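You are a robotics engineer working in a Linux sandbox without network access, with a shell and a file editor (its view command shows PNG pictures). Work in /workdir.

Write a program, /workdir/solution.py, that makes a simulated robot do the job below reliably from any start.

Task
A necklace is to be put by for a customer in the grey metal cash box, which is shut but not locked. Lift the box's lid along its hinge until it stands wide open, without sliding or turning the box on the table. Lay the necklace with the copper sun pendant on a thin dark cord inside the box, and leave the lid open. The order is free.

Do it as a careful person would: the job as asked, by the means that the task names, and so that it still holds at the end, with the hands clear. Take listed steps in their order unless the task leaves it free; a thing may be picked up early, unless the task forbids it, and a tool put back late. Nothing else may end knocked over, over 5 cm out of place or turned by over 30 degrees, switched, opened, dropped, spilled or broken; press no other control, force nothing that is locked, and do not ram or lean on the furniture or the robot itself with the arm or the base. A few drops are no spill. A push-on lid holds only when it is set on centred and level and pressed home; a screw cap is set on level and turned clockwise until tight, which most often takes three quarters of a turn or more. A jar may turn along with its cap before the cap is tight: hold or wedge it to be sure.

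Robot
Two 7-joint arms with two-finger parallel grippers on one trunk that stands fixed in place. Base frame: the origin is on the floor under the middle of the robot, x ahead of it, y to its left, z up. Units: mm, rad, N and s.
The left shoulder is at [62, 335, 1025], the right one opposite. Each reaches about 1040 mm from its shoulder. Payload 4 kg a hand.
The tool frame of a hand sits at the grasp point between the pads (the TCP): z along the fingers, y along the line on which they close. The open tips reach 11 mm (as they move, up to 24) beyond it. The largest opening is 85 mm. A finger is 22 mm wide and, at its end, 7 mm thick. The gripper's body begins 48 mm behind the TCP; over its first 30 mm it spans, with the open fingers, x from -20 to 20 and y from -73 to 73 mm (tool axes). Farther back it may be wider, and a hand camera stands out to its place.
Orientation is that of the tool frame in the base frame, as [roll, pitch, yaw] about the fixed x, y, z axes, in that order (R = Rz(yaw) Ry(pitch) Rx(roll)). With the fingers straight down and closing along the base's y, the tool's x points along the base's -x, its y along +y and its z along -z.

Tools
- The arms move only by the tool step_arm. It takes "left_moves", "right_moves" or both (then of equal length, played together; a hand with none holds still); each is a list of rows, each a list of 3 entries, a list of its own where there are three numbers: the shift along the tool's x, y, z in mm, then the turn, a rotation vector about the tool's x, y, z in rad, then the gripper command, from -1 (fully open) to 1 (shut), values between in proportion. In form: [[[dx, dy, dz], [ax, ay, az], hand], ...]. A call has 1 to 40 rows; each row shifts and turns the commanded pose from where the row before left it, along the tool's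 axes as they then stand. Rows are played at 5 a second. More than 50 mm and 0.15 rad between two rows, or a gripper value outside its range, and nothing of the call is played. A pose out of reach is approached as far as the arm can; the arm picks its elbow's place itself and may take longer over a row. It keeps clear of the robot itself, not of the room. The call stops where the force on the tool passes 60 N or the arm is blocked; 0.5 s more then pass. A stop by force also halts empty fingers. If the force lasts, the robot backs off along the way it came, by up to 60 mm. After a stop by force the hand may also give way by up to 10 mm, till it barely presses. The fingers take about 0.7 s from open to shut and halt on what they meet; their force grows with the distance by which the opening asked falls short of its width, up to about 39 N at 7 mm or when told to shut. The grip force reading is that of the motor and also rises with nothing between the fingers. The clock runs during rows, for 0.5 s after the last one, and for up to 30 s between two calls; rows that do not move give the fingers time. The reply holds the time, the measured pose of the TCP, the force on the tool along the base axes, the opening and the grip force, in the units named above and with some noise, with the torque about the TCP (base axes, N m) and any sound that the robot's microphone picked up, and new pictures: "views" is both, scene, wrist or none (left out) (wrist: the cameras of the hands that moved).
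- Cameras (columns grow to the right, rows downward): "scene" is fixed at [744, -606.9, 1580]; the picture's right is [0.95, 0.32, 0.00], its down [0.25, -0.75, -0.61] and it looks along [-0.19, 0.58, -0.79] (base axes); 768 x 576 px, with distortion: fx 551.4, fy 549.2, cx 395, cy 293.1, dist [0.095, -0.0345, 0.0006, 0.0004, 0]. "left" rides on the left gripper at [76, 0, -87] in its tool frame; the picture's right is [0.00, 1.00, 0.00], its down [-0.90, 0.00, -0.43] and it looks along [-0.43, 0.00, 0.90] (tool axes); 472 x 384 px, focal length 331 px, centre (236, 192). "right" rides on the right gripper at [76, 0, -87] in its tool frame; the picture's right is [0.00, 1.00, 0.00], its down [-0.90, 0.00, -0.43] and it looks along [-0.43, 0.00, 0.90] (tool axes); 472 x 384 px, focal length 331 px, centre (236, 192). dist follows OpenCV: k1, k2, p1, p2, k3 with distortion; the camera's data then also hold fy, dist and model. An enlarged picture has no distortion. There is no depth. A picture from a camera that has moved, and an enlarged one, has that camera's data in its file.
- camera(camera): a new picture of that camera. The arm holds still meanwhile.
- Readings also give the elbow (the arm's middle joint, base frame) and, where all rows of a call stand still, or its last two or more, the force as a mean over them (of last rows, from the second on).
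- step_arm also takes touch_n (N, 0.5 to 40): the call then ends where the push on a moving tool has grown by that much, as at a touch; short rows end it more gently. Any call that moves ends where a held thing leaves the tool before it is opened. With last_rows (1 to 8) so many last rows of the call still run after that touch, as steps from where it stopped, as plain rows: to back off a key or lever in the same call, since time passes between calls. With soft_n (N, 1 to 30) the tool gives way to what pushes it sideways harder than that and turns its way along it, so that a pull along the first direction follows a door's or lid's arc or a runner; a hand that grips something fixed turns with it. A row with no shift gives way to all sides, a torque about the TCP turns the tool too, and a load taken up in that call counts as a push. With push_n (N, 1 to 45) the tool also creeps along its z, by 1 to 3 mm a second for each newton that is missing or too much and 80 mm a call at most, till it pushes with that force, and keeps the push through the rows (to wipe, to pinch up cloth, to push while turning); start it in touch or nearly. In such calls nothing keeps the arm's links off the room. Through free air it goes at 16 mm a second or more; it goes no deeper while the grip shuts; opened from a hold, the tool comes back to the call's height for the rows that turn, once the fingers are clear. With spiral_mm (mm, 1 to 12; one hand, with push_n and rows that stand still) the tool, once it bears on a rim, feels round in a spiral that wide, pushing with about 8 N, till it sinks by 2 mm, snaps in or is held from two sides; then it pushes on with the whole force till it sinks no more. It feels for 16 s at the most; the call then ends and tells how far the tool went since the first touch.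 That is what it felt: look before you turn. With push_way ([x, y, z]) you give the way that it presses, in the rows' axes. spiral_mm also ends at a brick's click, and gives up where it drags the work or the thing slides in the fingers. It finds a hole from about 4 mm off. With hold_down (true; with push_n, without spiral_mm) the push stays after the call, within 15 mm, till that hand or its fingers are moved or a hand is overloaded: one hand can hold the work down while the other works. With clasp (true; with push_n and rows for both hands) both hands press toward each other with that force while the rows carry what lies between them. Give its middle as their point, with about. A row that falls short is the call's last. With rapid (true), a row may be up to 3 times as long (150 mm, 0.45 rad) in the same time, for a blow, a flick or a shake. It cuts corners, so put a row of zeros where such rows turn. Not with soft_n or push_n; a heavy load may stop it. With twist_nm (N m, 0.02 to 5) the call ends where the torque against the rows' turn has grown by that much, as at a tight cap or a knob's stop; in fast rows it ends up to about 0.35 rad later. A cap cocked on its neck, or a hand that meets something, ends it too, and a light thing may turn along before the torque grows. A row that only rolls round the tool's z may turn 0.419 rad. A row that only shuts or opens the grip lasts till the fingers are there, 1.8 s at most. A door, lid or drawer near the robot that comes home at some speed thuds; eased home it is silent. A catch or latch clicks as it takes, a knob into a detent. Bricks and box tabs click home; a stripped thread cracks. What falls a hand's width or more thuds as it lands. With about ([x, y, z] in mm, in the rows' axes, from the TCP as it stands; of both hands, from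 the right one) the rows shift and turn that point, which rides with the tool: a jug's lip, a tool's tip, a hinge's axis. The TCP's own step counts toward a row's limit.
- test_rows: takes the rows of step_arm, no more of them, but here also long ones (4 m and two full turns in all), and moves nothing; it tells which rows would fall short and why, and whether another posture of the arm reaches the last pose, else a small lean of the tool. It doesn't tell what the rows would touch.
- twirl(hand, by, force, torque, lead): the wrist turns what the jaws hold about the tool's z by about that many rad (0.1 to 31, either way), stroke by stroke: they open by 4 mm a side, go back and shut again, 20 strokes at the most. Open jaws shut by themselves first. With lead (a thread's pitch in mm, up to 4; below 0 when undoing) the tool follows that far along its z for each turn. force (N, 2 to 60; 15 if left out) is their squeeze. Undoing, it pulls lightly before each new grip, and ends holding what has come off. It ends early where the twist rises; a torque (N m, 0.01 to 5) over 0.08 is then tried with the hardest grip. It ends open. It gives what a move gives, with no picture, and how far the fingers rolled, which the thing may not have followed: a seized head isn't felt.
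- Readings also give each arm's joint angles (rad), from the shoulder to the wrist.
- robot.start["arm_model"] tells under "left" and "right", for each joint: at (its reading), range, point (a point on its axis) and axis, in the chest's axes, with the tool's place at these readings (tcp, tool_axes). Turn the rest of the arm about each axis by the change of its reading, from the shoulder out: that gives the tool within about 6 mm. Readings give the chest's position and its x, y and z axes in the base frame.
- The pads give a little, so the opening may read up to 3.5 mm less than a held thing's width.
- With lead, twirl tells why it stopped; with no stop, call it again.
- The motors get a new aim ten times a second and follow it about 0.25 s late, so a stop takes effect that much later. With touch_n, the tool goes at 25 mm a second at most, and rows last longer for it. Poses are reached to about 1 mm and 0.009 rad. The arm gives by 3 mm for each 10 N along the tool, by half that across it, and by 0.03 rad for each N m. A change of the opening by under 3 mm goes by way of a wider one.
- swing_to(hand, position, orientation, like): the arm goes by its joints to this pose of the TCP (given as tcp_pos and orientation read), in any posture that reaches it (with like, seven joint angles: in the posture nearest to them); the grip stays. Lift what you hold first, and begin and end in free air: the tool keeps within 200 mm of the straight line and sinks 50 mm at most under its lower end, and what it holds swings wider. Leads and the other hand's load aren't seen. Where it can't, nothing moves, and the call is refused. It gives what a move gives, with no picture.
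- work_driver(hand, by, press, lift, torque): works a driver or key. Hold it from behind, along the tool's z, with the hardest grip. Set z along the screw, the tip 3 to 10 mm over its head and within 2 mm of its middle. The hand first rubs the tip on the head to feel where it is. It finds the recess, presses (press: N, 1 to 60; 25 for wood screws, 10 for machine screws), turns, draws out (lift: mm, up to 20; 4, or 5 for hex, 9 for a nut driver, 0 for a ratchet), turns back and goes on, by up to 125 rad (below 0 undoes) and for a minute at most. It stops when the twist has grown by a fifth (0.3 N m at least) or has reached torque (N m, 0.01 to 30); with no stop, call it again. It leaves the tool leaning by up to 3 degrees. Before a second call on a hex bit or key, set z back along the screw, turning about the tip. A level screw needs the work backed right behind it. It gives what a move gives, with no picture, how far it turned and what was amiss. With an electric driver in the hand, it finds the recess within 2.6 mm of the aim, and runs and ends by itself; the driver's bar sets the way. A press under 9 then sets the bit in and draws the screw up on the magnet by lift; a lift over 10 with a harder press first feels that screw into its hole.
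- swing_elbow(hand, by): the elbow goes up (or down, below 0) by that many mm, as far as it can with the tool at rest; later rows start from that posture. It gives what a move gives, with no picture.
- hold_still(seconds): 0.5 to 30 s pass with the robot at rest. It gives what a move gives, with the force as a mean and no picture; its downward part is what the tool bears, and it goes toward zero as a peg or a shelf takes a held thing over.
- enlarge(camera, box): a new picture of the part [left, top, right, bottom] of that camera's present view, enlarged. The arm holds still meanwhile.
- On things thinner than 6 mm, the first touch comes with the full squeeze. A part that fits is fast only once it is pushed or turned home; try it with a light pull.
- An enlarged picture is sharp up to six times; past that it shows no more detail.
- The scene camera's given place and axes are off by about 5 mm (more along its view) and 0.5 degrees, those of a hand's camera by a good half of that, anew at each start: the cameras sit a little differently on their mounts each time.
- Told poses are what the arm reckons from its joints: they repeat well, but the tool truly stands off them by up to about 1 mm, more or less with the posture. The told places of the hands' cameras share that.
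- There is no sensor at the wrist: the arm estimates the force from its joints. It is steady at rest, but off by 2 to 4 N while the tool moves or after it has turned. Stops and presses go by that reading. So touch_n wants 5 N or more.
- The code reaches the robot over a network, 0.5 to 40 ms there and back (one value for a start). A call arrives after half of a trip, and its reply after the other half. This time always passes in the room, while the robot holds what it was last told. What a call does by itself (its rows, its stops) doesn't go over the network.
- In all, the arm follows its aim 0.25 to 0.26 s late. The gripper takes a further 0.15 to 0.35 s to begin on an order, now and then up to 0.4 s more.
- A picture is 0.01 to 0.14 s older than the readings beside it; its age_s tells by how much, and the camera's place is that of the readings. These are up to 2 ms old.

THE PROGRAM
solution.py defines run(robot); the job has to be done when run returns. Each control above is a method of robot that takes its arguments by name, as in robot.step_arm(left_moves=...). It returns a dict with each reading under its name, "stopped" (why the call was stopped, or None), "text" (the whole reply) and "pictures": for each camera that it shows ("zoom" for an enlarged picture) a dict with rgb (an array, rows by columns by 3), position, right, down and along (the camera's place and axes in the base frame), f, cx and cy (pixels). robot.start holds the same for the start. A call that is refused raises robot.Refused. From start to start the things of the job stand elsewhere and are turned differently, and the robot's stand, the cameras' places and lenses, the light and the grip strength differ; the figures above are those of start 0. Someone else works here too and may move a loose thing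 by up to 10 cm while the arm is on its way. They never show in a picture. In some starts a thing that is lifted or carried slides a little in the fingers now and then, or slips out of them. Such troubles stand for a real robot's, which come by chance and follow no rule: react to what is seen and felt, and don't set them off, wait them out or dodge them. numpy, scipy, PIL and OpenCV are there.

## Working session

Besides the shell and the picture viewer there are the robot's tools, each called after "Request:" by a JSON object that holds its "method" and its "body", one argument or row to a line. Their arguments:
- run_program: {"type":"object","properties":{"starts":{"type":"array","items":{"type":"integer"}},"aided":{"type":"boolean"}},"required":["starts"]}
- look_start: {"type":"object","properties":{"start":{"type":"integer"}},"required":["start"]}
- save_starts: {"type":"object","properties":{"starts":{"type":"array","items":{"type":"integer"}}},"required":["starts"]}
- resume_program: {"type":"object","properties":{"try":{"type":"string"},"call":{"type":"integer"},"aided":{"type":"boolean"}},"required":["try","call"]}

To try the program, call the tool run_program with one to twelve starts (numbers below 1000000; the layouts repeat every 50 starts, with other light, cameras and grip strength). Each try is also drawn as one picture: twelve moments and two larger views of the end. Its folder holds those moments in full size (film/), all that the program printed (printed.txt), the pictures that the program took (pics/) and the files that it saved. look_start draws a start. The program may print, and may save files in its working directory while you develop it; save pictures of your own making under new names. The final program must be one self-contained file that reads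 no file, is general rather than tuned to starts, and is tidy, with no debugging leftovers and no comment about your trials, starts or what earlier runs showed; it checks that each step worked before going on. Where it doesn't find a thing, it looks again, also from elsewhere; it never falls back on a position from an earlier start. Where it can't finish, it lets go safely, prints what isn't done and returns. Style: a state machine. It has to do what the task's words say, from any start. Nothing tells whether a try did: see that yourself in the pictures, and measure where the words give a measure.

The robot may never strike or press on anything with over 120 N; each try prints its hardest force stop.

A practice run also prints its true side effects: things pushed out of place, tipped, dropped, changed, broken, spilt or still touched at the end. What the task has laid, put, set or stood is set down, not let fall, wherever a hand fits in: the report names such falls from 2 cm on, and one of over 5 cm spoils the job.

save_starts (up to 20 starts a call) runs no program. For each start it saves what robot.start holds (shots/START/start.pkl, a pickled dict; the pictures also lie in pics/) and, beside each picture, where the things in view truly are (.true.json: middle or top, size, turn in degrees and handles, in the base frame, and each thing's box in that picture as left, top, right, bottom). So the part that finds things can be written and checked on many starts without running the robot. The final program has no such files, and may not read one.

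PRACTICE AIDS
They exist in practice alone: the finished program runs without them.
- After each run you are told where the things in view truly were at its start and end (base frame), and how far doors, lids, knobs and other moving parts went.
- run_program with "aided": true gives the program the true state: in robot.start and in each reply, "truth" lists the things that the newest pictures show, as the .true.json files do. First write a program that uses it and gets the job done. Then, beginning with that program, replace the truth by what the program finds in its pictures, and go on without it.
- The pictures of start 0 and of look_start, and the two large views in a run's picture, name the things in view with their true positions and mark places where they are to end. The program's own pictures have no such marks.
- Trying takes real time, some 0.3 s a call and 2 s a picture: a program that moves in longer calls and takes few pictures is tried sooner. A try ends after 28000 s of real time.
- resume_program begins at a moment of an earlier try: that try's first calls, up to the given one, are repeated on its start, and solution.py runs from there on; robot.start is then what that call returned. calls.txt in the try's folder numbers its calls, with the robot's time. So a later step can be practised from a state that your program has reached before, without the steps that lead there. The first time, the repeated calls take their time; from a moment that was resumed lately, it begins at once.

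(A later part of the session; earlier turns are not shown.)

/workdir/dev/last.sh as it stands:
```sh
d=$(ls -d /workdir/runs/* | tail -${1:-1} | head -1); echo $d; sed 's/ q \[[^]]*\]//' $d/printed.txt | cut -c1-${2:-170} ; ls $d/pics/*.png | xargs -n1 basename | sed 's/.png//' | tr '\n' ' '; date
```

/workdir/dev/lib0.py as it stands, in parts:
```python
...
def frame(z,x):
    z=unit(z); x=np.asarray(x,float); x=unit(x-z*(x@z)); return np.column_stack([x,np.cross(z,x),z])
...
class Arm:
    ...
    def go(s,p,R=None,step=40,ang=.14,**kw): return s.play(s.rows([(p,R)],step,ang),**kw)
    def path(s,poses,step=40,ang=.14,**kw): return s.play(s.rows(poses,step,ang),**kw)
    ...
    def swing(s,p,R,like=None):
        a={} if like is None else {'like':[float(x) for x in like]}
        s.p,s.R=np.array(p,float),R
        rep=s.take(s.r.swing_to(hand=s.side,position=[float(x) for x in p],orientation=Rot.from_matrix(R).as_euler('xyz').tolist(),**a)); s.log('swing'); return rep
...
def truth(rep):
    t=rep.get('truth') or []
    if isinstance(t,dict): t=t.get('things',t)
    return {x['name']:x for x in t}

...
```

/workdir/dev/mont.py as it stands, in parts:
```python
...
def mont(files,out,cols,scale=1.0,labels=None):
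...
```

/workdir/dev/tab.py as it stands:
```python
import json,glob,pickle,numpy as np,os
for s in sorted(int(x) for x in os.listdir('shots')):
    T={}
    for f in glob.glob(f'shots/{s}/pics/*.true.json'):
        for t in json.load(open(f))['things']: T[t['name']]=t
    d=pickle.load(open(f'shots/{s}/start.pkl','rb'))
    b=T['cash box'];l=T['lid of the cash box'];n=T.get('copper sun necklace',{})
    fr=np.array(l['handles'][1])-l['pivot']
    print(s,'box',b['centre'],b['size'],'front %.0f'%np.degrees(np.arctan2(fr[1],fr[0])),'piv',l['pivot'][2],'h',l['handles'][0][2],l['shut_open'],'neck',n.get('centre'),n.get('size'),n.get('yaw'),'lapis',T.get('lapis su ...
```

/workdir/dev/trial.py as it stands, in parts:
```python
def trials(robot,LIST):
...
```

```bash
cd /workdir && cat src/a_base.py src/b_view.py dev/rt.py dev/kin.py dev/mont.py; tail -60 solution.py
```

```text
"""Open the cash box and lay the copper sun necklace in it.

Units are mm, rad and N, in the robot's base frame unless said otherwise.
"""
import itertools

import cv2
import numpy as np
from scipy import ndimage, sparse
from scipy.optimize import least_squares
from scipy.sparse.csgraph import dijkstra
from scipy.spatial.transform import Rotation

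AHEAD, LEFT, UP = np.eye(3)
DEG = np.pi / 180


# ---------------------------------------------------------------- geometry

def unit(v):
    v = np.asarray(v, float)
    return v / np.maximum(np.linalg.norm(v, axis=-1, keepdims=True), 1e-9)


def rotation(vector):
    return cv2.Rodrigues(np.array(vector, float))[0]


def rotation_vector(matrix):
    return Rotation.from_matrix(matrix).as_rotvec()


def heading(angle):
    return np.array([np.cos(angle), np.sin(angle), 0.0])


def tool_frame(z, x):
    """Tool axes with the fingers along z and the camera on the side of x."""
    z = unit(z)
    x = unit(x - z * np.dot(x, z))
    return np.column_stack([x, np.cross(z, x), z])


def finger_reach(opening):
    """How far the fingertips stand beyond the TCP; they swing on 57 mm links."""
    return np.sqrt(57.15 ** 2 - (opening / 2 - 6) ** 2) - 33.0


# ---------------------------------------------------------------- pictures

class View:
    """A picture with its camera, corrected by the error of the camera's mount."""

    def __init__(self, picture, mount=None, hands=()):
        self.picture = picture
        self.rgb = np.asarray(picture['rgb'], np.float32)
        self.size = np.array(self.rgb.shape[1::-1])
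        self.focal = np.array([picture['f'], picture.get('fy', picture['f'])])
        self.centre = np.array([picture['cx'], picture['cy']]) - 0.5
        self.hands = hands
        self.log = np.log(self.rgb + 12)
        self.remount(np.zeros(6) if mount is None else mount)

    def remount(self, mount):
        axes = np.array([self.picture[k] for k in ('right', 'down', 'along')], float)
        self.position = np.asarray(self.picture['position'], float) + mount[:3] @ axes
        self.axes = rotation(mount[3:]).T @ axes

    def depth(self, points):
        return (points - self.position) @ self.axes[2]

    def project(self, points):
        local = (np.asarray(points, float) - self.position) @ self.axes.T
        flat = local[..., :2] / np.maximum(local[..., 2:], 1.0)
        if 'dist' in self.picture:
            k1, k2, p1, p2, k3 = self.picture['dist']
            x, y = flat[..., 0], flat[..., 1]
            r = np.minimum(x * x + y * y, 1.5)
            gain = 1 + r * (k1 + r * (k2 + r * k3))
            flat = np.stack([x * gain + 2 * p1 * x * y + p2 * (r + 2 * x * x),
                             y * gain + p1 * (r + 2 * y * y) + 2 * p2 * x * y], -1)
        return self.centre + self.focal * flat

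    def ray(self, pixel):
        return unit(np.append((np.asarray(pixel) - self.centre) / self.focal, 1) @ self.axes)

    def sample(self, image, pixels):
        """The image's values at the pixels; zero outside of it."""
        grid = np.asarray(pixels, np.float32)
        values = cv2.remap(image, grid.reshape(len(grid), -1, 2), None, cv2.INTER_LINEAR)
        return values.reshape(grid.shape[:-1] + image.shape[2:])

    def free_mask(self):
        """1 where no gripper hides the room."""
        mask = np.ones(self.rgb.shape[:2], np.uint8)
        for part in itertools.chain(*self.hands):
            seen = part[self.depth(part) > 15]
            if len(seen) > 2:
                cv2.fillConvexPoly(mask, cv2.convexHull(self.project(seen).round().astype(np.int32)), 0)
        return cv2.erode(mask, np.ones((5, 5), np.uint8), borderValue=0).astype(np.float32)

    def outline(self, lines, spacing):
        """Points on the visible outline of lines (from, to, radius, outward), and the outward way there."""
        points, outward = [], []
        for start, end, radius, side in lines:
            count = max(2, int(np.linalg.norm(end - start) / spacing + 0.01))
            along = start + np.outer((np.arange(count) + 0.5) / count, end - start)
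            normal = unit(np.cross(end - start, start - self.position))
            normal = normal if normal @ side >= 0 else -normal
            points.append(along + radius * normal)
            outward.append(np.tile(np.concatenate([normal, unit(end - start)]), (count, 1)))
        return np.vstack(points), np.vstack(outward)

    def edge_pixels(self, points, ways):
        """Pixels of outline points, and the outline's outward normal in the picture."""
        pixels = self.project(points)
        normals = unit(self.project(points + ways[:, 3:]) - pixels)[:, ::-1] * [1, -1]
        sign = np.sum((self.project(points + ways[:, :3]) - pixels) * normals, 1)
        return pixels, normals * np.where(sign < 0, -1, 1)[:, None]

    def find_edges(self, pixels, normals, reach, brighter_outside=False):
        """The strongest step within reach along each normal: its pixel and its strength."""
        steps = np.arange(-reach - 1, reach + 1.01, 0.5)
        tangents = normals[:, ::-1] * [1, -1]
        grid = (pixels[:, None, None] + steps[None, :, None, None] * normals[:, None, None]
                + np.array([-1.5, 0, 1.5])[None, None, :, None] * tangents[:, None, None])
        profile = self.sample(self.rgb, grid).mean((2, 3))
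        rise = profile[:, 4:] - profile[:, :-4]
        rise = np.maximum(rise, 0) if brighter_outside else np.abs(rise)
        best = np.clip(rise.argmax(1), 1, rise.shape[1] - 2)
        low, top, high = (rise[np.arange(len(rise)), best + k] for k in (-1, 0, 1))
        fine = np.clip((high - low) / np.maximum(2 * (2 * top - low - high), 1e-3), -1, 1)
        strength = np.where(top >= np.maximum(low, high), top / (profile.mean(1) + 15), 0)
        return pixels + (steps[best + 2] + 0.5 * fine)[:, None] * normals, strength


def finger_lines(position, axes, opening):
    """The edges of the two pads that a hand's own camera sees against the room."""
    tip, lines = finger_reach(opening), []
    for side in (-1, 1):
        inner, outer = side * opening / 2, side * (opening / 2 + 7)
        lines += [((6.5, inner, tip), (-6.5, inner, tip), 0, (0, -side, 1)),
                  ((-10, inner, tip - 5), (-10, inner, tip - 28), 0, (-1, -side, 0)),
                  ((7.8, inner + side, tip - 3), (7.8, outer - side, tip - 3), 3, (1, 0, 1))]
    return [(position + axes @ a, position + axes @ b, radius, axes @ out) for a, b, radius, out in lines]


def gripper_parts(position, axes, opening):
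    """Corner points of convex pieces that enclose a gripper."""
    tip, half, parts = finger_reach(opening), opening / 2, []
    for side in (-1, 1):
        pad = [(half - 0.5, tip + 0.5), (half + 8, tip + 0.5), (half + 8, tip - 40), (half - 0.5, tip - 40)]
        back = [(half, tip - 8), (half + 8, tip - 8), (half + 15, tip - 16), (half + 20, tip - 40), (half, tip - 40)]
        links = [(half, tip - 36), (half + 22, tip - 34), (half / 2 + 54, -45), (half / 2 + 54, -60), (half / 2, -60)]
        for shape, width in ((pad, 11.5), (back, 9), (links, 20)):
            parts.append([(x, side * y, z) for x in (-width, width) for y, z in shape])
    return [position + np.array(part) @ axes.T for part in parts]


def fit_mount(shots):
    """The error of a hand camera's mount, from where the pads show in (view, pad edges) pairs."""
    first, lines = shots[0]
    shade = cv2.GaussianBlur(np.mean([view.log.mean(2) for view, _ in shots], 0), (0, 0), 1.5)
    slope = np.dstack(np.gradient(shade)[::-1])
    first.remount(np.zeros(6))
    points, ways = first.outline(lines, 1.0)
    normals = first.edge_pixels(points, ways)[1]
    shifts = np.array(list(itertools.product(np.arange(-8, 8.1, 0.8), repeat=3)))
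    rise = (first.sample(slope, first.project(points - (shifts @ first.axes)[:, None])) * normals).sum(2)
    mount = np.append(shifts[np.tanh(rise / 0.1).sum(1).argmax()], np.zeros(3))
    for reach in (3, 2):
        found = []
        for view, lines in shots:
            view.remount(mount)
            pixels, normals = view.edge_pixels(*view.outline(lines, 1.0))
            edges, strength = view.find_edges(pixels, normals, reach, brighter_outside=True)
            found.append((edges, normals, np.clip(strength / 0.4, 0, 1)))

        def misfit(guess):
            terms = [guess / [2.5, 2.5, 3.5, 0.002, 0.002, 0.004]]
            for (view, lines), (edges, normals, weight) in zip(shots, found):
                view.remount(guess)
                off = ((view.project(view.outline(lines, 1.0)[0]) - edges) * normals).sum(1)
                terms.append(weight * np.arcsinh(off / 0.3) * 0.6 / np.sqrt(len(shots)))
            return np.concatenate(terms)

        mount = least_squares(misfit, mount, x_scale=[1, 1, 1, 0.01, 0.01, 0.01]).x
    return mount

import json,glob,pickle,time,sys,os
exec(''.join(open(f).read() for f in sorted(glob.glob('/workdir/src/*.py'))))
from PIL import Image
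np.set_printoptions(suppress=True,precision=2,linewidth=170)
C_AX=np.array([[0,1,0],[-.9025,0,-.4307],[-.4307,0,.9025]]); C_P=np.array([76.5,0,-86.5])
def loadpic(f):
    p=json.load(open(f[:-4]+'.json')); p={k:(np.array(v) if isinstance(v,list) else v) for k,v in p.items()}; p['rgb']=np.array(Image.open(f).convert('RGB')); return p
def toolpose(pic):
    A=np.array([pic[k] for k in ('right','down','along')]); R=A.T@C_AX; return pic['position']-R@C_P,R
def show_ortho(v,x0,x1,y0,y1,z,res,grid=10):
    X,Y=np.meshgrid(np.arange(x0,x1,res),np.arange(y1,y0,-res))
    im=np.ascontiguousarray(v.sample(v.rgb,v.project(np.stack([X,Y,X*0+z],-1))).astype(np.uint8))
    if grid:
        for x in range(int(np.ceil(x0/grid))*grid,int(x1),grid):
            for y in range(int(np.ceil(y0/grid))*grid,int(y1),grid): cv2.circle(im,(int((x-x0)/res),int((y1-y)/res)),1,(0,255,255),-1)
            if x%(2*grid)==0: cv2.putText(im,str(x),(int((x-x0)/res)-12,10),0,.4,(255,255,0))
        for y in range(int(np.ceil(y0/grid))*grid,int(y1),grid): cv2.putText(im,str(y),(0,int((y1-y)/res)+4),0,.4,(255,255,0))
    return im
def start_mount(s,side):
    d=pickle.load(open(f'/workdir/shots/{s}/start.pkl','rb'))
    R=Rotation.from_euler('xyz',d[side+'_orientation']).as_matrix();p=np.array(d[side+'_tcp_pos'])
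    return fit_mount([(View(d['pictures'][side]),finger_lines(p,R,d[side+'_opening']))])
import numpy as np, cv2
def rod(v): return cv2.Rodrigues(np.asarray(v,float))[0]
def logm(R):
    from scipy.spatial.transform import Rotation as Rot
    return Rot.from_matrix(R).as_rotvec()
class Kin:
    def __init__(s,start,side):
        m=start['arm_model'][side]; C=np.array(start['chest axes']).T; o=np.array(start['chest position'])
        s.at=np.array(m['at']); s.lim=np.array(m['range']); s.pt=np.array(m['point'])@C.T+o
        s.ax=np.array(m['axis'])@C.T; s.ax/=np.linalg.norm(s.ax,axis=1)[:,None]
        s.tcp=C@m['tcp']+o; s.R=C@np.array(m['tool_axes']).T
        s.shoulder=s.pt[1]
    def fk(s,q):
        M=np.eye(3);t=np.zeros(3);P=[];A=[]
        for i in range(7):
            P.append(M@s.pt[i]+t);A.append(M@s.ax[i])
            r=rod(s.ax[i]*(q[i]-s.at[i])); t=t+M@(s.pt[i]-r@s.pt[i]); M=M@r
        return M@s.tcp+t,M@s.R,np.array(P),np.array(A)
import sys
from PIL import Image, ImageDraw
def mont(files,out,cols,scale=1.0,labels=None):
    ims=[Image.open(f).convert('RGB') if isinstance(f,str) else Image.fromarray(f) for f in files]
    w=int(max(i.width for i in ims)*scale);h=int(max(i.height for i in ims)*scale)
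    rows=(len(ims)+cols-1)//cols
    M=Image.new('RGB',(w*cols,h*rows))
    for k,i in enumerate(ims):
        i=i.resize((int(i.width*scale),int(i.height*scale)),Image.LANCZOS)
        ImageDraw.Draw(i).text((3,3),labels[k] if labels else (files[k][-34:] if isinstance(files[k],str) else str(k)),fill=(255,255,0))
        M.paste(i,((k%cols)*w,(k//cols)*h))
    M.save(out)
if __name__=='__main__':
    mont(sys.argv[4:],sys.argv[1],int(sys.argv[2]),float(sys.argv[3]))
    def take(s,rep):
        s.last=rep; k=s.side+'_'
        if k+'tcp_pos' in rep:
            s.mp=np.array(rep[k+'tcp_pos'],float); s.mR=Rot.from_euler('xyz',rep[k+'orientation']).as_matrix()
            if rep['stopped'] or not hasattr(s,'p') or np.linalg.norm(s.p-s.mp)>6: s.p,s.R=s.mp,s.mR
            s.opening=rep[k+'opening']; s.q=np.array(rep[k+'joint angles']); s.F=np.array(rep[k+'force'])
        return rep
    def rows(s,poses,step=40,ang=.14):
        out=[];p,R=s.p,s.R
        for p1,R1 in poses:
            p1=np.asarray(p1,float)
            if R1 is None: R1=R
            rv=Rot.from_matrix(R.T@R1).as_rotvec()
            n=max(1,int(np.ceil(max(np.linalg.norm(p1-p)/step,np.linalg.norm(rv)/ang))))
            d=(p1-p)/n; dR=Rot.from_rotvec(rv/n).as_matrix()
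            for i in range(n):
                out.append([(R.T@d).tolist(),(rv/n).tolist(),s.g]); R=R@dR
            p=p1
        return out
    def play(s,rows,views=None,**kw):
        for i in range(0,len(rows),40):
            a=dict(kw); a[s.side+'_moves']=rows[i:i+40]
            if views and i+40>=len(rows): a['views']=views
            for d,w,_ in rows[i:i+40]: s.p=s.p+s.R@d; s.R=s.R@Rot.from_rotvec(w).as_matrix()
            rep=s.take(s.r.step_arm(**a))
            if rep['stopped']: print('STOP',rep['stopped'][26:62]); break
        s.log()
        return rep
    def log(s,tag=''):
        r=s.last
        print(tag,s.side,'t',r.get('time'),'p',s.mp.round(1),'e',(s.mp-s.p).round(1),'F',s.F,'open',s.opening,'gf',r[s.side+'_grasp_force'],'q',s.q,[ (k,v) for k,v in r.items() if 'sound' in k or 'heard' in k])
    def go(s,p,R=None,step=40,ang=.14,**kw): return s.play(s.rows([(p,R)],step,ang),**kw)
    def path(s,poses,step=40,ang=.14,**kw): return s.play(s.rows(poses,step,ang),**kw)
    def grip(s,w,n=1,**kw):
        s.g=cmd(w); return s.play([[[0,0,0],[0,0,0],s.g]]*n,**kw)
    def swing(s,p,R,like=None):
        a={} if like is None else {'like':[float(x) for x in like]}
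        s.p,s.R=np.array(p,float),R
        rep=s.take(s.r.swing_to(hand=s.side,position=[float(x) for x in p],orientation=Rot.from_matrix(R).as_euler('xyz').tolist(),**a)); s.log('swing'); return rep
    def view_pose(s,target,R,dist):
        return np.asarray(target,float)-R@CAMZ*dist-R@CAM
def truth(rep):
    t=rep.get('truth') or []
    if isinstance(t,dict): t=t.get('things',t)
    return {x['name']:x for x in t}

def tip(w): return 24.3-57.15+np.sqrt(57.15**2-(w/2-6)**2)
def run(robot):
    L=Arm(robot,'left')
    R0=L.R.copy()
    for x in (595,680,760,810):
        R=turn([0,1,0],.43 if x<650 else (.2 if x<700 else 0))@R0
        L.go(L.view_pose([x,278,752],R,215),R,views='wrist'); robot.enlarge(camera='left',box=[157,128,315,256])
    L.go([600,280,850],R0)
    Rn=frame(-UP,[0,1,0]); Rn=turn([1,0,0],-.75)@Rn
    L.go(L.view_pose([600,282,752],Rn,190),Rn,views='wrist'); robot.enlarge(camera='left',box=[157,128,315,256])
    L.go([600,280,900],frame(-UP,[0,1,0]))
    L.grip(0)
    R=frame(-UP,[-1,.1,0])
    L.go([700,275,800],R); L.go([700,275,782],R); L.go([700,235,782],R,step=4); L.go([700,240,830],R)
```

View /workdir/start0/pics/000_scene.png

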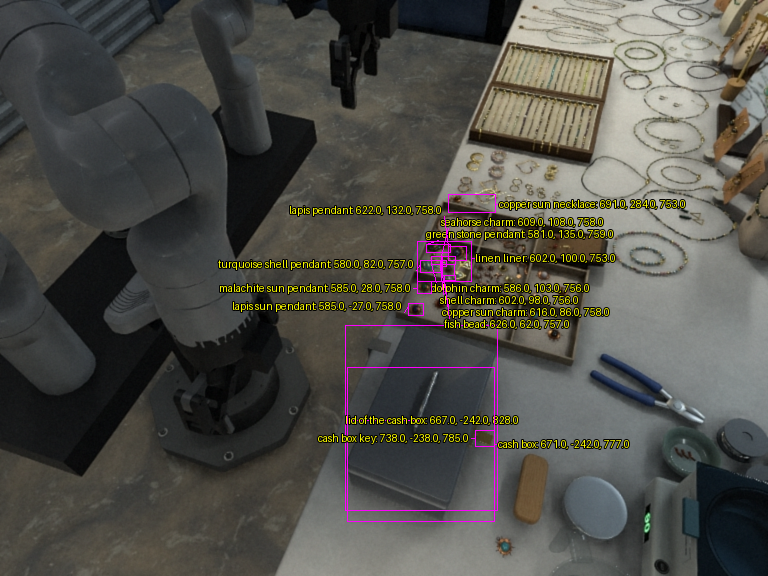

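```bash
cd /workdir && ls runs/015_start4/pics; cat runs/015_start4/calls.txt | cut -c1-120; python3 dev/tab.py | cut -c1-200 | head -40
```

```text
000_left.json
000_left.png
000_right.json
000_right.png
000_scene.json
000_scene.png
001_left.json
001_left.png
002_zoom.json
002_zoom.png
003_left.json
003_left.png
004_zoom.json
004_zoom.png
005_left.json
005_left.png
006_zoom.json
006_zoom.png
007_left.json
007_left.png
009_zoom.json
009_zoom.png
011_left.json
011_left.png
013_zoom.json
013_zoom.png
1 2.6 s step_arm
2 2.7 s enlarge
3 3.6 s step_arm
4 3.6 s enlarge
5 4.6 s step_arm
6 4.6 s enlarge
7 6.0 s step_arm
8 6.1 s enlarge
9 8.5 s step_arm
10 11.3 s step_arm
11 11.3 s enlarge
12 12.1 s step_arm
13 13.8 s step_arm
14 15.5 s step_arm
15 16.2 s step_arm
16 18.8 s step_arm
17 19.9 s step_arm
0 box [671.0, -242.0, 777.0] [250.0, 159.0, 55.0] front -2 piv 805.0 h 849.0 [0.0, 100.0] neck [691.0, 284.0, 753.0] [42.0, 253.0, 7.0] -90.0 lapis [585.0, -27.0, 758.0] L [451.6, 88.3, 1117.5] R [493
1 box [630.0, -315.0, 777.0] [250.0, 159.0, 55.0] front -164 piv 805.0 h 849.0 [0.0, 100.0] neck [691.0, 234.0, 753.0] [42.0, 253.0, 7.0] -90.0 lapis [585.0, -77.0, 758.0] L [376.2, 19.7, 1025.4] R [4
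2 box [667.0, -379.0, 777.0] [250.0, 159.0, 55.0] front -6 piv 805.0 h 849.0 [0.0, 100.0] neck [741.0, 234.0, 753.0] [42.0, 253.0, 7.0] -90.0 lapis [635.0, -77.0, 758.0] L [376.1, -0.6, 1040.4] R [428
3 box [689.0, -377.0, 777.0] [250.0, 159.0, 55.0] front -78 piv 805.0 h 849.0 [0.0, 100.0] neck [741.0, 284.0, 753.0] [42.0, 253.0, 7.0] -90.0 lapis [635.0, -27.0, 758.0] L [453.3, 76.9, 1054.8] R [41
4 box [650.0, -347.0, 777.0] [250.0, 159.0, 55.0] front -35 piv 805.0 h 849.0 [0.0, 100.0] neck [691.0, 284.0, 753.0] [42.0, 253.0, 7.0] -90.0 lapis [585.0, -27.0, 758.0] L [374.0, 39.9, 1046.3] R [45
5 box [648.0, -403.0, 777.0] [250.0, 159.0, 55.0] front -46 piv 805.0 h 849.0 [0.0, 100.0] neck [691.0, 284.0, 753.0] [42.0, 253.0, 7.0] -90.0 lapis [585.0, -27.0, 758.0] L [375.5, 14.0, 1037.3] R [50
6 box [710.0, -302.0, 777.0] [250.0, 159.0, 55.0] front 1 piv 805.0 h 849.0 [0.0, 100.0] neck [691.0, 334.0, 753.0] [42.0, 253.0, 7.0] -90.0 lapis [585.0, 23.0, 758.0] L [372.5, 55.9, 1132.8] R [471.9
7 box [750.0, -296.0, 777.0] [250.0, 159.0, 55.0] front -165 piv 805.0 h 849.0 [0.0, 100.0] neck [791.0, 234.0, 753.0] [42.0, 253.0, 7.0] -90.0 lapis None L [446.5, 109.8, 1083.1] R [444.2, -397.0, 10
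8 box [785.0, -227.0, 777.0] [250.0, 159.0, 55.0] front -176 piv 805.0 h 849.0 [0.0, 100.0] neck [791.0, 334.0, 753.0] [42.0, 253.0, 7.0] -90.0 lapis [685.0, 23.0, 758.0] L [441.1, 131.2, 1110.0] R [4
9 box [698.0, -278.0, 777.0] [250.0, 159.0, 55.0] front -169 piv 805.0 h 849.0 [0.0, 100.0] neck [741.0, 334.0, 753.0] [42.0, 253.0, 7.0] -90.0 lapis None L [368.8, 73.3, 1133.4] R [445.9, -311.1, 108
10 box [692.0, -293.0, 777.0] [250.0, 159.0, 55.0] front -156 piv 805.0 h 849.0 [0.0, 100.0] neck [741.0, 234.0, 753.0] [42.0, 253.0, 7.0] -90.0 lapis None L [448.0, 102.6, 1050.2] R [469.5, -415.5, 1
11 box [611.0, -420.0, 777.0] [250.0, 159.0, 55.0] front -12 piv 805.0 h 849.0 [0.0, 100.0] neck [691.0, 234.0, 753.0] [42.0, 253.0, 7.0] -90.0 lapis [585.0, -77.0, 758.0] L [543.7, 3.4, 1061.0] R [42
12 box [751.0, -256.0, 777.0] [250.0, 159.0, 55.0] front -101 piv 805.0 h 849.0 [0.0, 100.0] neck [791.0, 284.0, 753.0] [42.0, 253.0, 7.0] -90.0 lapis [685.0, -27.0, 758.0] L [452.6, 82.4, 1039.2] R [
13 box [744.0, -360.0, 777.0] [250.0, 159.0, 55.0] front -148 piv 805.0 h 849.0 [0.0, 100.0] neck [791.0, 284.0, 753.0] [42.0, 253.0, 7.0] -90.0 lapis [685.0, -27.0, 758.0] L [374.6, 33.5, 1055.1] R [
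14 box [750.0, -461.0, 777.0] [250.0, 159.0, 55.0] front 97 piv 805.0 h 849.0 [0.0, 100.0] neck [791.0, 234.0, 753.0] [42.0, 253.0, 7.0] -90.0 lapis [685.0, -77.0, 758.0] L [373.6, -44.4, 1050.2] R [4
15 box [709.0, -359.0, 777.0] [250.0, 159.0, 55.0] front -178 piv 805.0 h 849.0 [0.0, 100.0] neck [791.0, 284.0, 753.0] [42.0, 253.0, 7.0] -90.0 lapis None L [375.1, 29.7, 1132.5] R [436.1, -324.8, 11
16 box [715.0, -333.0, 777.0] [250.0, 159.0, 55.0] front 177 piv 805.0 h 849.0 [0.0, 100.0] neck [741.0, 284.0, 753.0] [42.0, 253.0, 7.0] -90.0 lapis [635.0, -27.0, 758.0] L [542.0, 45.7, 1061.8] R [4
17 box [726.0, -230.0, 777.0] [250.0, 159.0, 55.0] front 165 piv 805.0 h 849.0 [0.0, 100.0] neck [791.0, 284.0, 753.0] [42.0, 253.0, 7.0] -90.0 lapis [685.0, -27.0, 758.0] L [450.9, 90.5, 1057.4] R [4
18 box [700.0, -325.0, 777.0] [250.0, 159.0, 55.0] front 30 piv 805.0 h 849.0 [0.0, 100.0] neck [741.0, 284.0, 753.0] [42.0, 253.0, 7.0] -90.0 lapis None L [376.5, 4.0, 1123.7] R [500.2, -434.4, 1069.
19 box [620.0, -358.0, 777.0] [250.0, 159.0, 55.0] front 176 piv 805.0 h 849.0 [0.0, 100.0] neck [691.0, 284.0, 753.0] [42.0, 253.0, 7.0] -90.0 lapis [585.0, -27.0, 758.0] L [375.9, -1.1, 1035.1] R [4
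20 box [709.0, -410.0, 777.0] [250.0, 159.0, 55.0] front -32 piv 805.0 h 849.0 [0.0, 100.0] neck [741.0, 284.0, 753.0] [42.0, 253.0, 7.0] -90.0 lapis [635.0, -27.0, 758.0] L [543.2, -19.0, 1083.2] R [
21 box [674.0, -265.0, 777.0] [250.0, 159.0, 55.0] front -165 piv 805.0 h 849.0 [0.0, 100.0] neck [741.0, 334.0, 753.0] [42.0, 253.0, 7.0] -90.0 lapis [635.0, 23.0, 758.0] L [444.1, 119.8, 1113.6] R [
22 box [688.0, -317.0, 777.0] [250.0, 159.0, 55.0] front 103 piv 805.0 h 849.0 [0.0, 100.0] neck [741.0, 284.0, 753.0] [42.0, 253.0, 7.0] -90.0 lapis [635.0, -27.0, 758.0] L [452.3, 83.8, 1099.6] R [4
23 box [775.0, -342.0, 777.0] [250.0, 159.0, 55.0] front 18 piv 805.0 h 849.0 [0.0, 100.0] neck [791.0, 284.0, 753.0] [42.0, 253.0, 7.0] -90.0 lapis [685.0, -27.0, 758.0] L [375.3, 25.3, 1051.8] R [47
24 box [684.0, -285.0, 777.0] [250.0, 159.0, 55.0] front 86 piv 805.0 h 849.0 [0.0, 100.0] neck [741.0, 284.0, 753.0] [42.0, 253.0, 7.0] -90.0 lapis [635.0, -27.0, 758.0] L [542.0, 35.6, 1102.2] R [46
25 box [709.0, -333.0, 777.0] [250.0, 159.0, 55.0] front 178 piv 805.0 h 849.0 [0.0, 100.0] neck [691.0, 284.0, 753.0] [42.0, 253.0, 7.0] -90.0 lapis [585.0, -27.0, 758.0] L [454.5, 71.7, 1082.1] R [4
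26 box [654.0, -301.0, 777.0] [250.0, 159.0, 55.0] front 179 piv 805.0 h 849.0 [0.0, 100.0] neck [741.0, 284.0, 753.0] [42.0, 253.0, 7.0] -90.0 lapis [635.0, -27.0, 758.0] L [452.6, 80.5, 1026.0] R [4
27 box [601.0, -333.0, 777.0] [250.0, 159.0, 55.0] front -177 piv 805.0 h 849.0 [0.0, 100.0] neck [691.0, 334.0, 753.0] [42.0, 253.0, 7.0] -90.0 lapis [585.0, 23.0, 758.0] L [455.1, 64.2, 1085.2] R [4
28 box [710.0, -282.0, 777.0] [250.0, 159.0, 55.0] front -159 piv 805.0 h 849.0 [0.0, 100.0] neck [741.0, 284.0, 753.0] [42.0, 253.0, 7.0] -90.0 lapis [635.0, -27.0, 758.0] L [452.1, 84.7, 1115.1] R [
29 box [620.0, -408.0, 777.0] [250.0, 159.0, 55.0] front -174 piv 805.0 h 849.0 [0.0, 100.0] neck [691.0, 284.0, 753.0] [42.0, 253.0, 7.0] -90.0 lapis [585.0, -27.0, 758.0] L [542.8, -33.1, 1092.7] R 
```

```bash
cd /workdir && python3 dev/mont.py /tmp/m.png 2 1.2 runs/015_start4/pics/002_zoom.png runs/015_start4/pics/013_zoom.png runs/015_start4/pics/001_left.png runs/015_start4/pics/011_left.png
```

```text
(no output)
```

View /tmp/m.png

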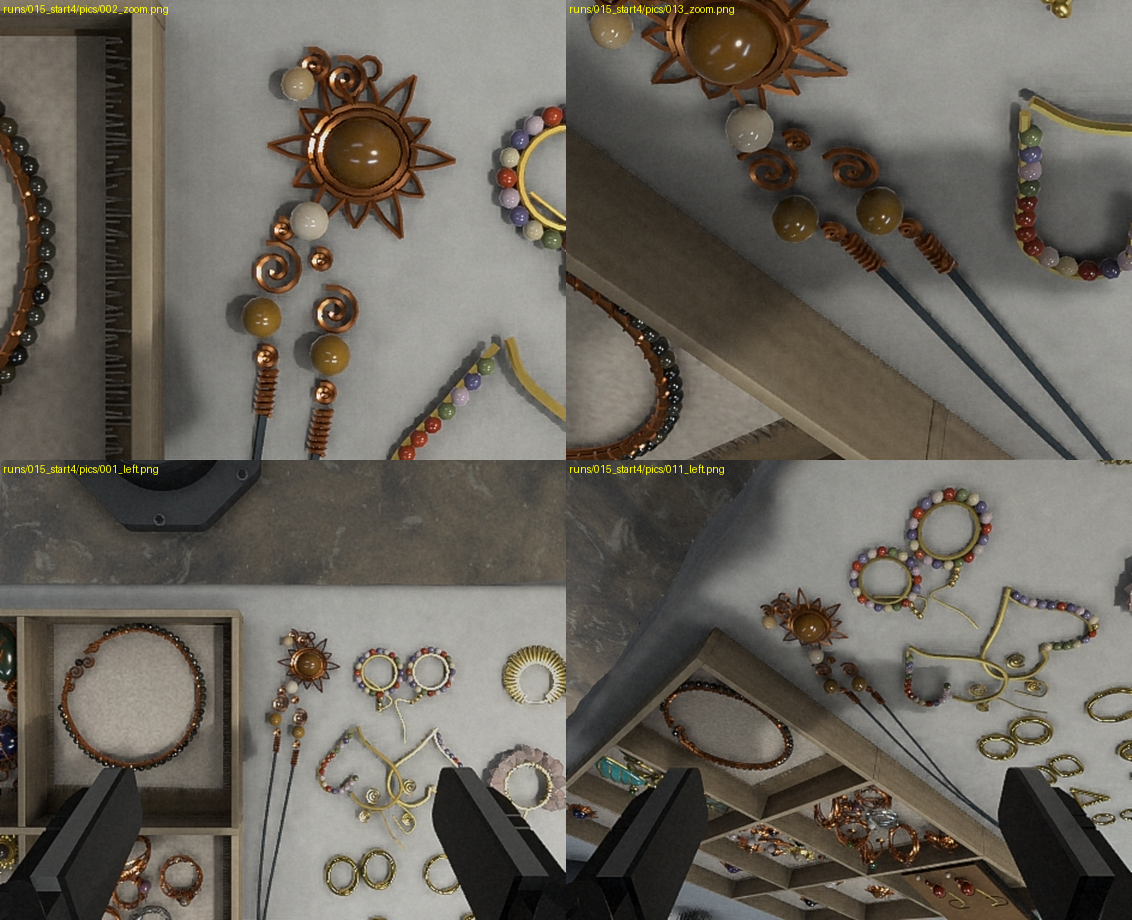

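```bash
cd /workdir && cat dev/lib0.py dev/trial.py > solution.py && cat >> solution.py <<'E'
def run(robot):
    trials(robot,[(612,280.5,78,30,2,0),(612,280.5,78,30,5,0),(720,267,88,20,5,0),(640,278,80,24,6,0),(612,280.5,65,32,2,14),(578,291,90,42,6,0)])
E
```

```text
(no output)
```

Request:
{"method": "resume_program", "body": {
  "try": "015_start4",
  "call": 17,
  "aided": true
}}

```text
start 4: the program ran to its end; ended at 110 s after 62 calls; force stops 0; side effects: none; picture: runs/016_start4/film.png
truly, at the start (base frame, mm): lid of the cash box middle [647.0, -345.0, 828.0], turned to -0.0 degrees (shut 0.0, open 100.0); copper sun necklace middle [691.0, 284.0, 753.0], turned -90.0 degrees; cash box middle [650.0, -347.0, 777.0], turned 55.0 degrees; turquoise shell pendant middle [580.0, 82.0, 757.0], turned -90.0 degrees; malachite sun pendant middle [585.0, 28.0, 758.0], turned -90.0 degrees; drop charm middle [577.0, 113.0, 756.0], turned -90.0 degrees; lapis sun pendant middle [585.0, -27.0, 758.0], turned -90.0 degrees; dolphin charm middle [586.0, 103.0, 756.0], turned -90.0 degrees; malachite stone charm middle [595.0, 67.0, 757.0], turned -90.0 degrees; green stone pendant middle [581.0, 135.0, 759.0], turned -90.0 degrees; linen liner middle [602.0, -2.0, 754.0], turned -90.0 degrees; shell charm middle [602.0, 98.0, 756.0], turned -90.0 degrees; linen liner middle [602.0, 100.0, 753.0], turned -90.0 degrees; seahorse charm middle [609.0, 108.0, 758.0], turned -90.0 degrees; copper sun charm middle [616.0, 85.0, 758.0], turned -90.0 degrees; cash box key middle [709.0, -380.0, 785.0], turned to 90.0 degrees (shut 0.0, open 90.0)
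truly, at the end (base frame, mm): lid of the cash box middle [647.0, -345.0, 828.0], turned to -0.0 degrees (shut 0.0, open 100.0); copper sun necklace middle [690.0, 284.0, 756.0], turned -105.0 degrees; cash box middle [650.0, -347.0, 777.0], turned 55.0 degrees; beaded ring earring middle [580.0, 324.0, 752.0], turned -81.0 degrees; beaded ring earring middle [584.0, 361.0, 752.0], turned -86.0 degrees; wire heart earring middle [635.0, 313.0, 753.0], turned -95.0 degrees; wire heart earring middle [631.0, 353.0, 752.0], turned -91.0 degrees; fluted hoop earring middle [586.0, 410.0, 751.0], turned -90.0 degrees; oval hoop earring middle [688.0, 328.0, 752.0], turned -90.0 degrees; rose quartz earring middle [643.0, 405.0, 754.0], turned -90.0 degrees; oval hoop earring middle [691.0, 309.0, 752.0], turned -90.0 degrees; large hoop earring middle [691.0, 363.0, 751.0], turned -90.0 degrees; fluted hoop earring middle [588.0, 441.0, 751.0], turned -90.0 degrees; large hoop earring middle [692.0, 387.0, 751.0], turned -90.0 degrees; linen liner middle [602.0, 169.0, 754.0], turned -90.0 degrees; copper bangle middle [597.0, 166.0, 756.0], turned -90.0 degrees
truly, parts that move: lid of the cash box turns from 0 (shut) to 100 (open) degrees: -0 at the start, -0 to -0 on the way, -0 at the end; cash box key turns from 0 (shut) to 90 (open) degrees: 90 at the start, 90 to 90 on the way, 90 at the end
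STOP d): the force on the tool changed by
STOP d): the held thing left the tool; th
TRIAL (612, 280.5, 78, 30, 2, 0) from [691.0, 284.0, 753.0] -90.0 z0 -0.9 closed [18.5, 33.2, 3.1, 8.7] lifted 0.0 27.0 [687.0, 289.0, 753.0] -96.0 0 lost
STOP d): the force on the tool changed by
TRIAL (612, 280.5, 78, 30, 5, 0) from [687.0, 289.0, 753.0] -96.0 z0 2.3 closed [5.9, 31.9, -0.4, 7.0] lifted 5.9 31.6 [685.0, 272.0, 779.0] -101.0 0 HELD
STOP d): the force on the tool changed by
TRIAL (720, 267, 88, 20, 5, 0) from [687.0, 286.0, 756.0] -103.0 z0 -0.5 closed [2.4, 10.1, 0.1, 7.4] lifted 2.4 11.2 [687.0, 287.0, 761.0] -101.0 0 lost
STOP d): the force on the tool changed by
STOP d): the held thing left the tool; th
TRIAL (640, 278, 80, 24, 6, 0) from [688.0, 288.0, 755.0] -101.0 z0 2.5 closed [0.0, 22.6, -0.1, 9.1] lifted 0.0 25.2 [685.0, 282.0, 753.0] -96.0 0 lost
STOP d): the force on the tool changed by
TRIAL (612, 280.5, 65, 32, 2, 14) from [685.0, 282.0, 753.0] -96.0 z0 1.8 closed [14.7, 1.8, 0.2, 3.5] lifted 14.1 0.0 [687.0, 281.0, 755.0] -102.0 0 lost
STOP d): the force on the tool changed by
TRIAL (578, 291, 90, 42, 6, 0) from [687.0, 281.0, 755.0] -102.0 z0 1.1 closed [24.4, 33.1, 1.7, 13.4] lifted 6.8 32.3 [687.0, 271.0, 762.0] -104.0 0 lost
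```

```bash
cd /workdir && sh dev/last.sh 1 260 | grep -v STOP
```

```text
/workdir/runs/016_start4
TRIAL (612, 280.5, 78, 30, 2, 0) from [691.0, 284.0, 753.0] -90.0 z0 -0.9 closed [18.5, 33.2, 3.1, 8.7] lifted 0.0 27.0 [687.0, 289.0, 753.0] -96.0 0 lost
TRIAL (612, 280.5, 78, 30, 5, 0) from [687.0, 289.0, 753.0] -96.0 z0 2.3 closed [5.9, 31.9, -0.4, 7.0] lifted 5.9 31.6 [685.0, 272.0, 779.0] -101.0 0 HELD
TRIAL (720, 267, 88, 20, 5, 0) from [687.0, 286.0, 756.0] -103.0 z0 -0.5 closed [2.4, 10.1, 0.1, 7.4] lifted 2.4 11.2 [687.0, 287.0, 761.0] -101.0 0 lost
TRIAL (640, 278, 80, 24, 6, 0) from [688.0, 288.0, 755.0] -101.0 z0 2.5 closed [0.0, 22.6, -0.1, 9.1] lifted 0.0 25.2 [685.0, 282.0, 753.0] -96.0 0 lost
TRIAL (612, 280.5, 65, 32, 2, 14) from [685.0, 282.0, 753.0] -96.0 z0 1.8 closed [14.7, 1.8, 0.2, 3.5] lifted 14.1 0.0 [687.0, 281.0, 755.0] -102.0 0 lost
TRIAL (578, 291, 90, 42, 6, 0) from [687.0, 281.0, 755.0] -102.0 z0 1.1 closed [24.4, 33.1, 1.7, 13.4] lifted 6.8 32.3 [687.0, 271.0, 762.0] -104.0 0 lost
023_left 029_left 032_left 035_left 041_left 044_left 049_left 055_left 058_left 062_left 068_left 070_left 074_left 080_left 083_left 086_left 093_left 095_left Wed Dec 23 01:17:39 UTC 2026
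```

```bash
cd /workdir && python3 dev/mont.py /tmp/m.png 3 0.85 $(for i in 029 035 041 044 049 055 058 086 093 095 080 083; do echo runs/016_start4/pics/${i}_left.png; done)
```

```text
(no output)
```

View /tmp/m.png

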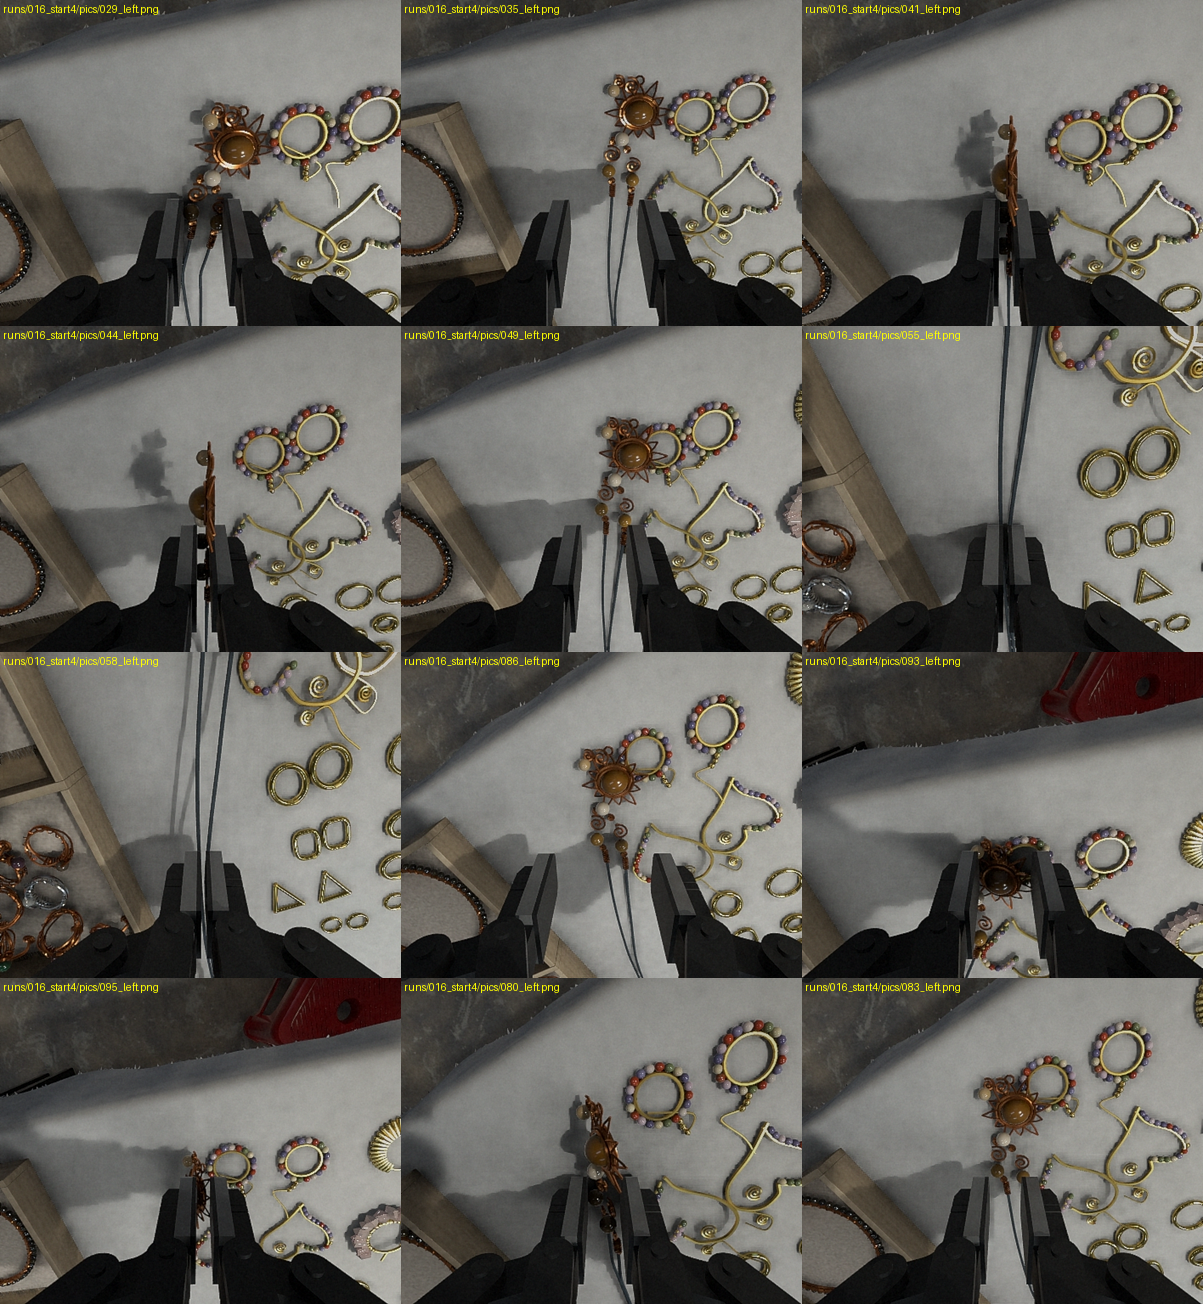

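```bash
cd /workdir && ls runs/016_start4 runs/016_start4/film; python3 - <<'E'
from PIL import Image
import sys; sys.path.insert(0,'dev')
from mont import mont
import numpy as np
fs=['023','029','032','062','068','070']
mont([np.array(Image.open(f'runs/016_start4/pics/{i}_left.png').convert('RGB').crop((140,100,340,384))) for i in fs],'/tmp/m.png',6,1.3,fs)
E
```

```text
runs/016_start4:
calls.txt
film
film.png
pics
printed.txt
solution.py

runs/016_start4/film:
00_0s.png
01_11s.png
02_19s.png
03_31s.png
04_43s.png
05_54s.png
06_63s.png
07_74s.png
08_86s.png
09_96s.png
10_102s.png
11_110s.png
```

View /tmp/m.png

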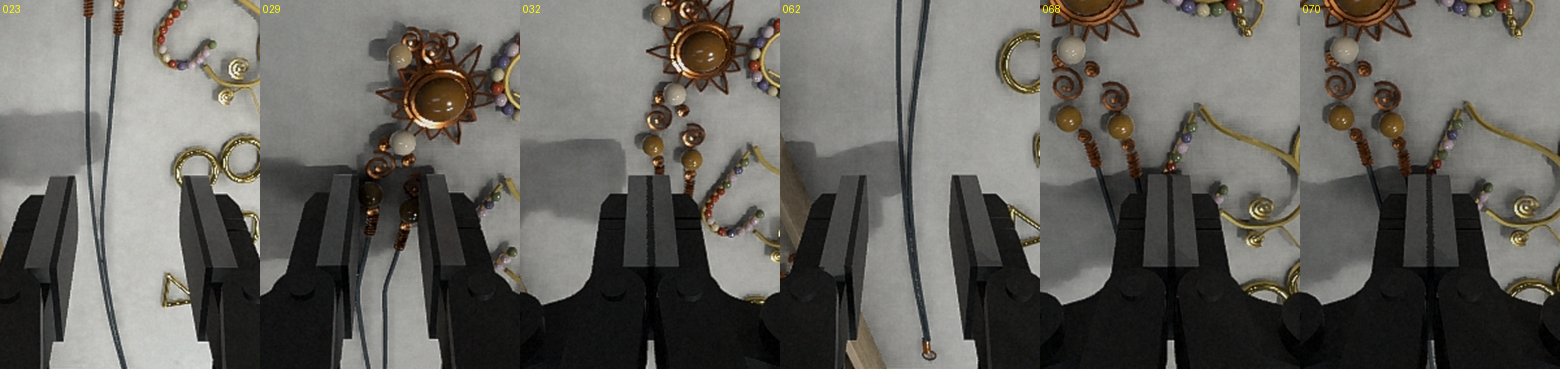

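View /workdir/runs/016_start4/film.png

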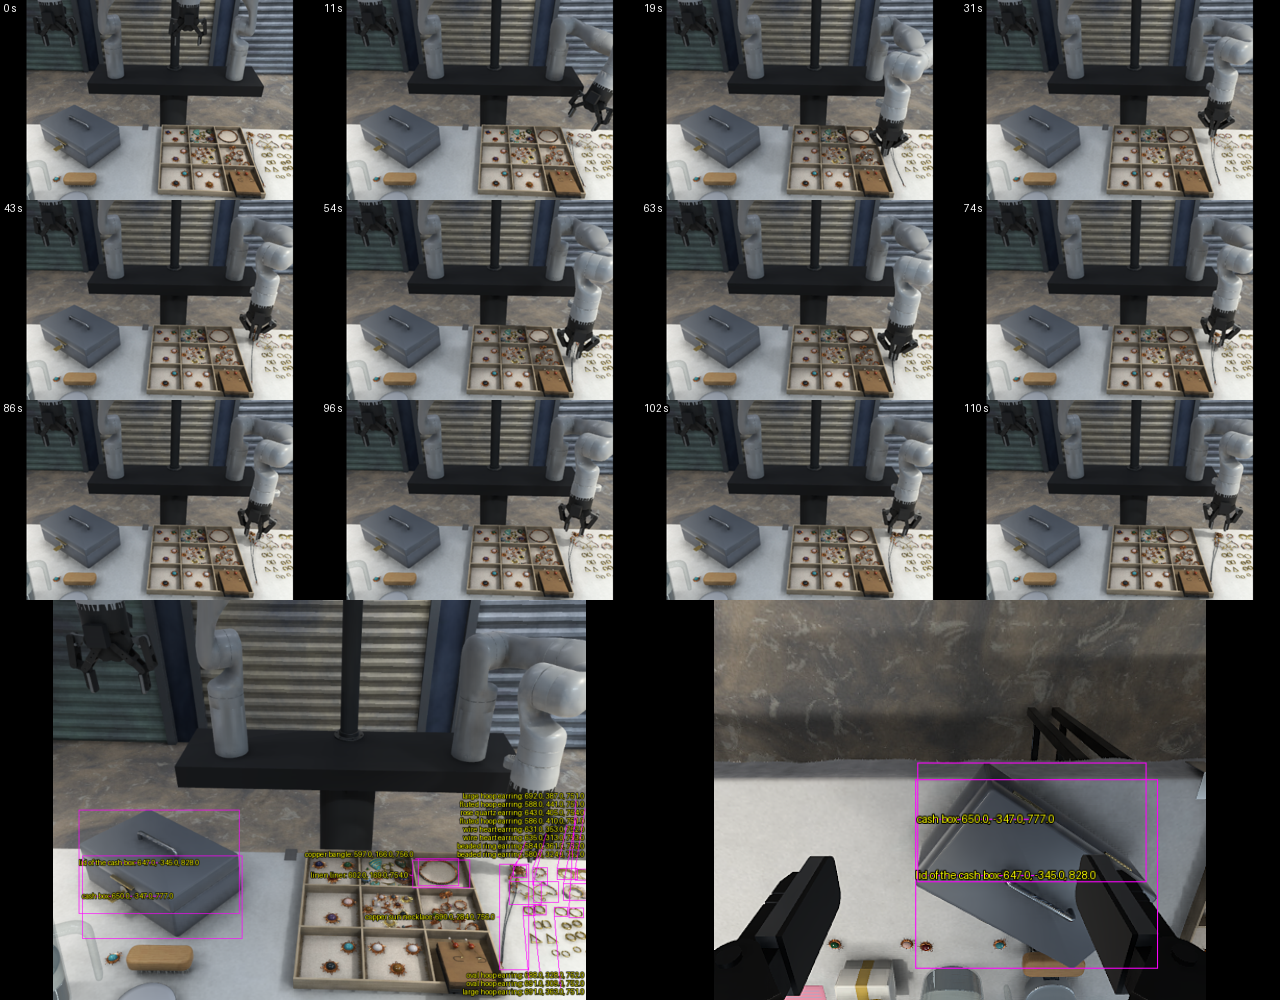

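```bash
cd /workdir && sed -n 18,52p runs/016_start4/calls.txt | tr '\n' ';'; cat runs/016_start4/pics/044_left.json | head -c 600
```

```text
18 20.8 s step_arm;19 22.1 s step_arm;20 23.1 s step_arm;21 24.6 s step_arm;22 26.9 s step_arm;23 27.7 s step_arm;24 29.4 s step_arm;25 31.3 s step_arm;26 33.5 s step_arm;27 34.8 s step_arm;28 35.5 s step_arm;29 36.3 s step_arm;30 37.0 s step_arm;31 38.4 s step_arm;32 40.3 s step_arm;33 41.0 s step_arm;34 42.8 s step_arm;35 44.3 s step_arm;36 46.4 s step_arm;37 48.0 s step_arm;38 49.3 s step_arm;39 50.5 s step_arm;40 51.4 s step_arm;41 52.5 s step_arm;42 54.1 s step_arm;43 56.4 s step_arm;44 57.1 s step_arm;45 63.0 s step_arm;46 64.5 s step_arm;47 66.7 s step_arm;48 67.8 s step_arm;49 68.8 s step_arm;50 69.7 s step_arm;51 70.8 s step_arm;52 72.2 s step_arm;{"position": [535.9, 318.1, 882.8], "right": [0.3103, 0.9507, -0.0028], "down": [0.8588, -0.2789, 0.4298], "along": [0.4078, -0.1358, -0.9029], "f": 330.7, "cx": 236.0, "cy": 192.0, "age_s": 0.022}
```

```bash
cd /workdir && cat dev/lib0.py > solution.py && cat >> solution.py <<'E'
def run(robot):
    np.set_printoptions(suppress=True)
    L=Arm(robot,'left'); Rr=Arm(robot,'right')
    def show(rep):
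        n=truth(rep).get('copper sun necklace'); print('NECK',n and (n['centre'],n['size'],n['yaw'],n['tilt']))
    Rv=frame([0.2,1,-.35],[0,0,1])
    try: Rr.swing([600,-30,900],Rv)
    except robot.Refused as e: print(e)
    for z in (830,880,950,1050):
        show(L.go([L.p[0],L.p[1],z],step=10,views='both'))
        robot.camera(camera='right')
    robot.hold_still(seconds=5)
    robot.camera(camera='right')
    show(L.go(L.p+[0,-60,0],step=30,views='both'))
    robot.camera(camera='right')
E
```

```text
(no output)
```

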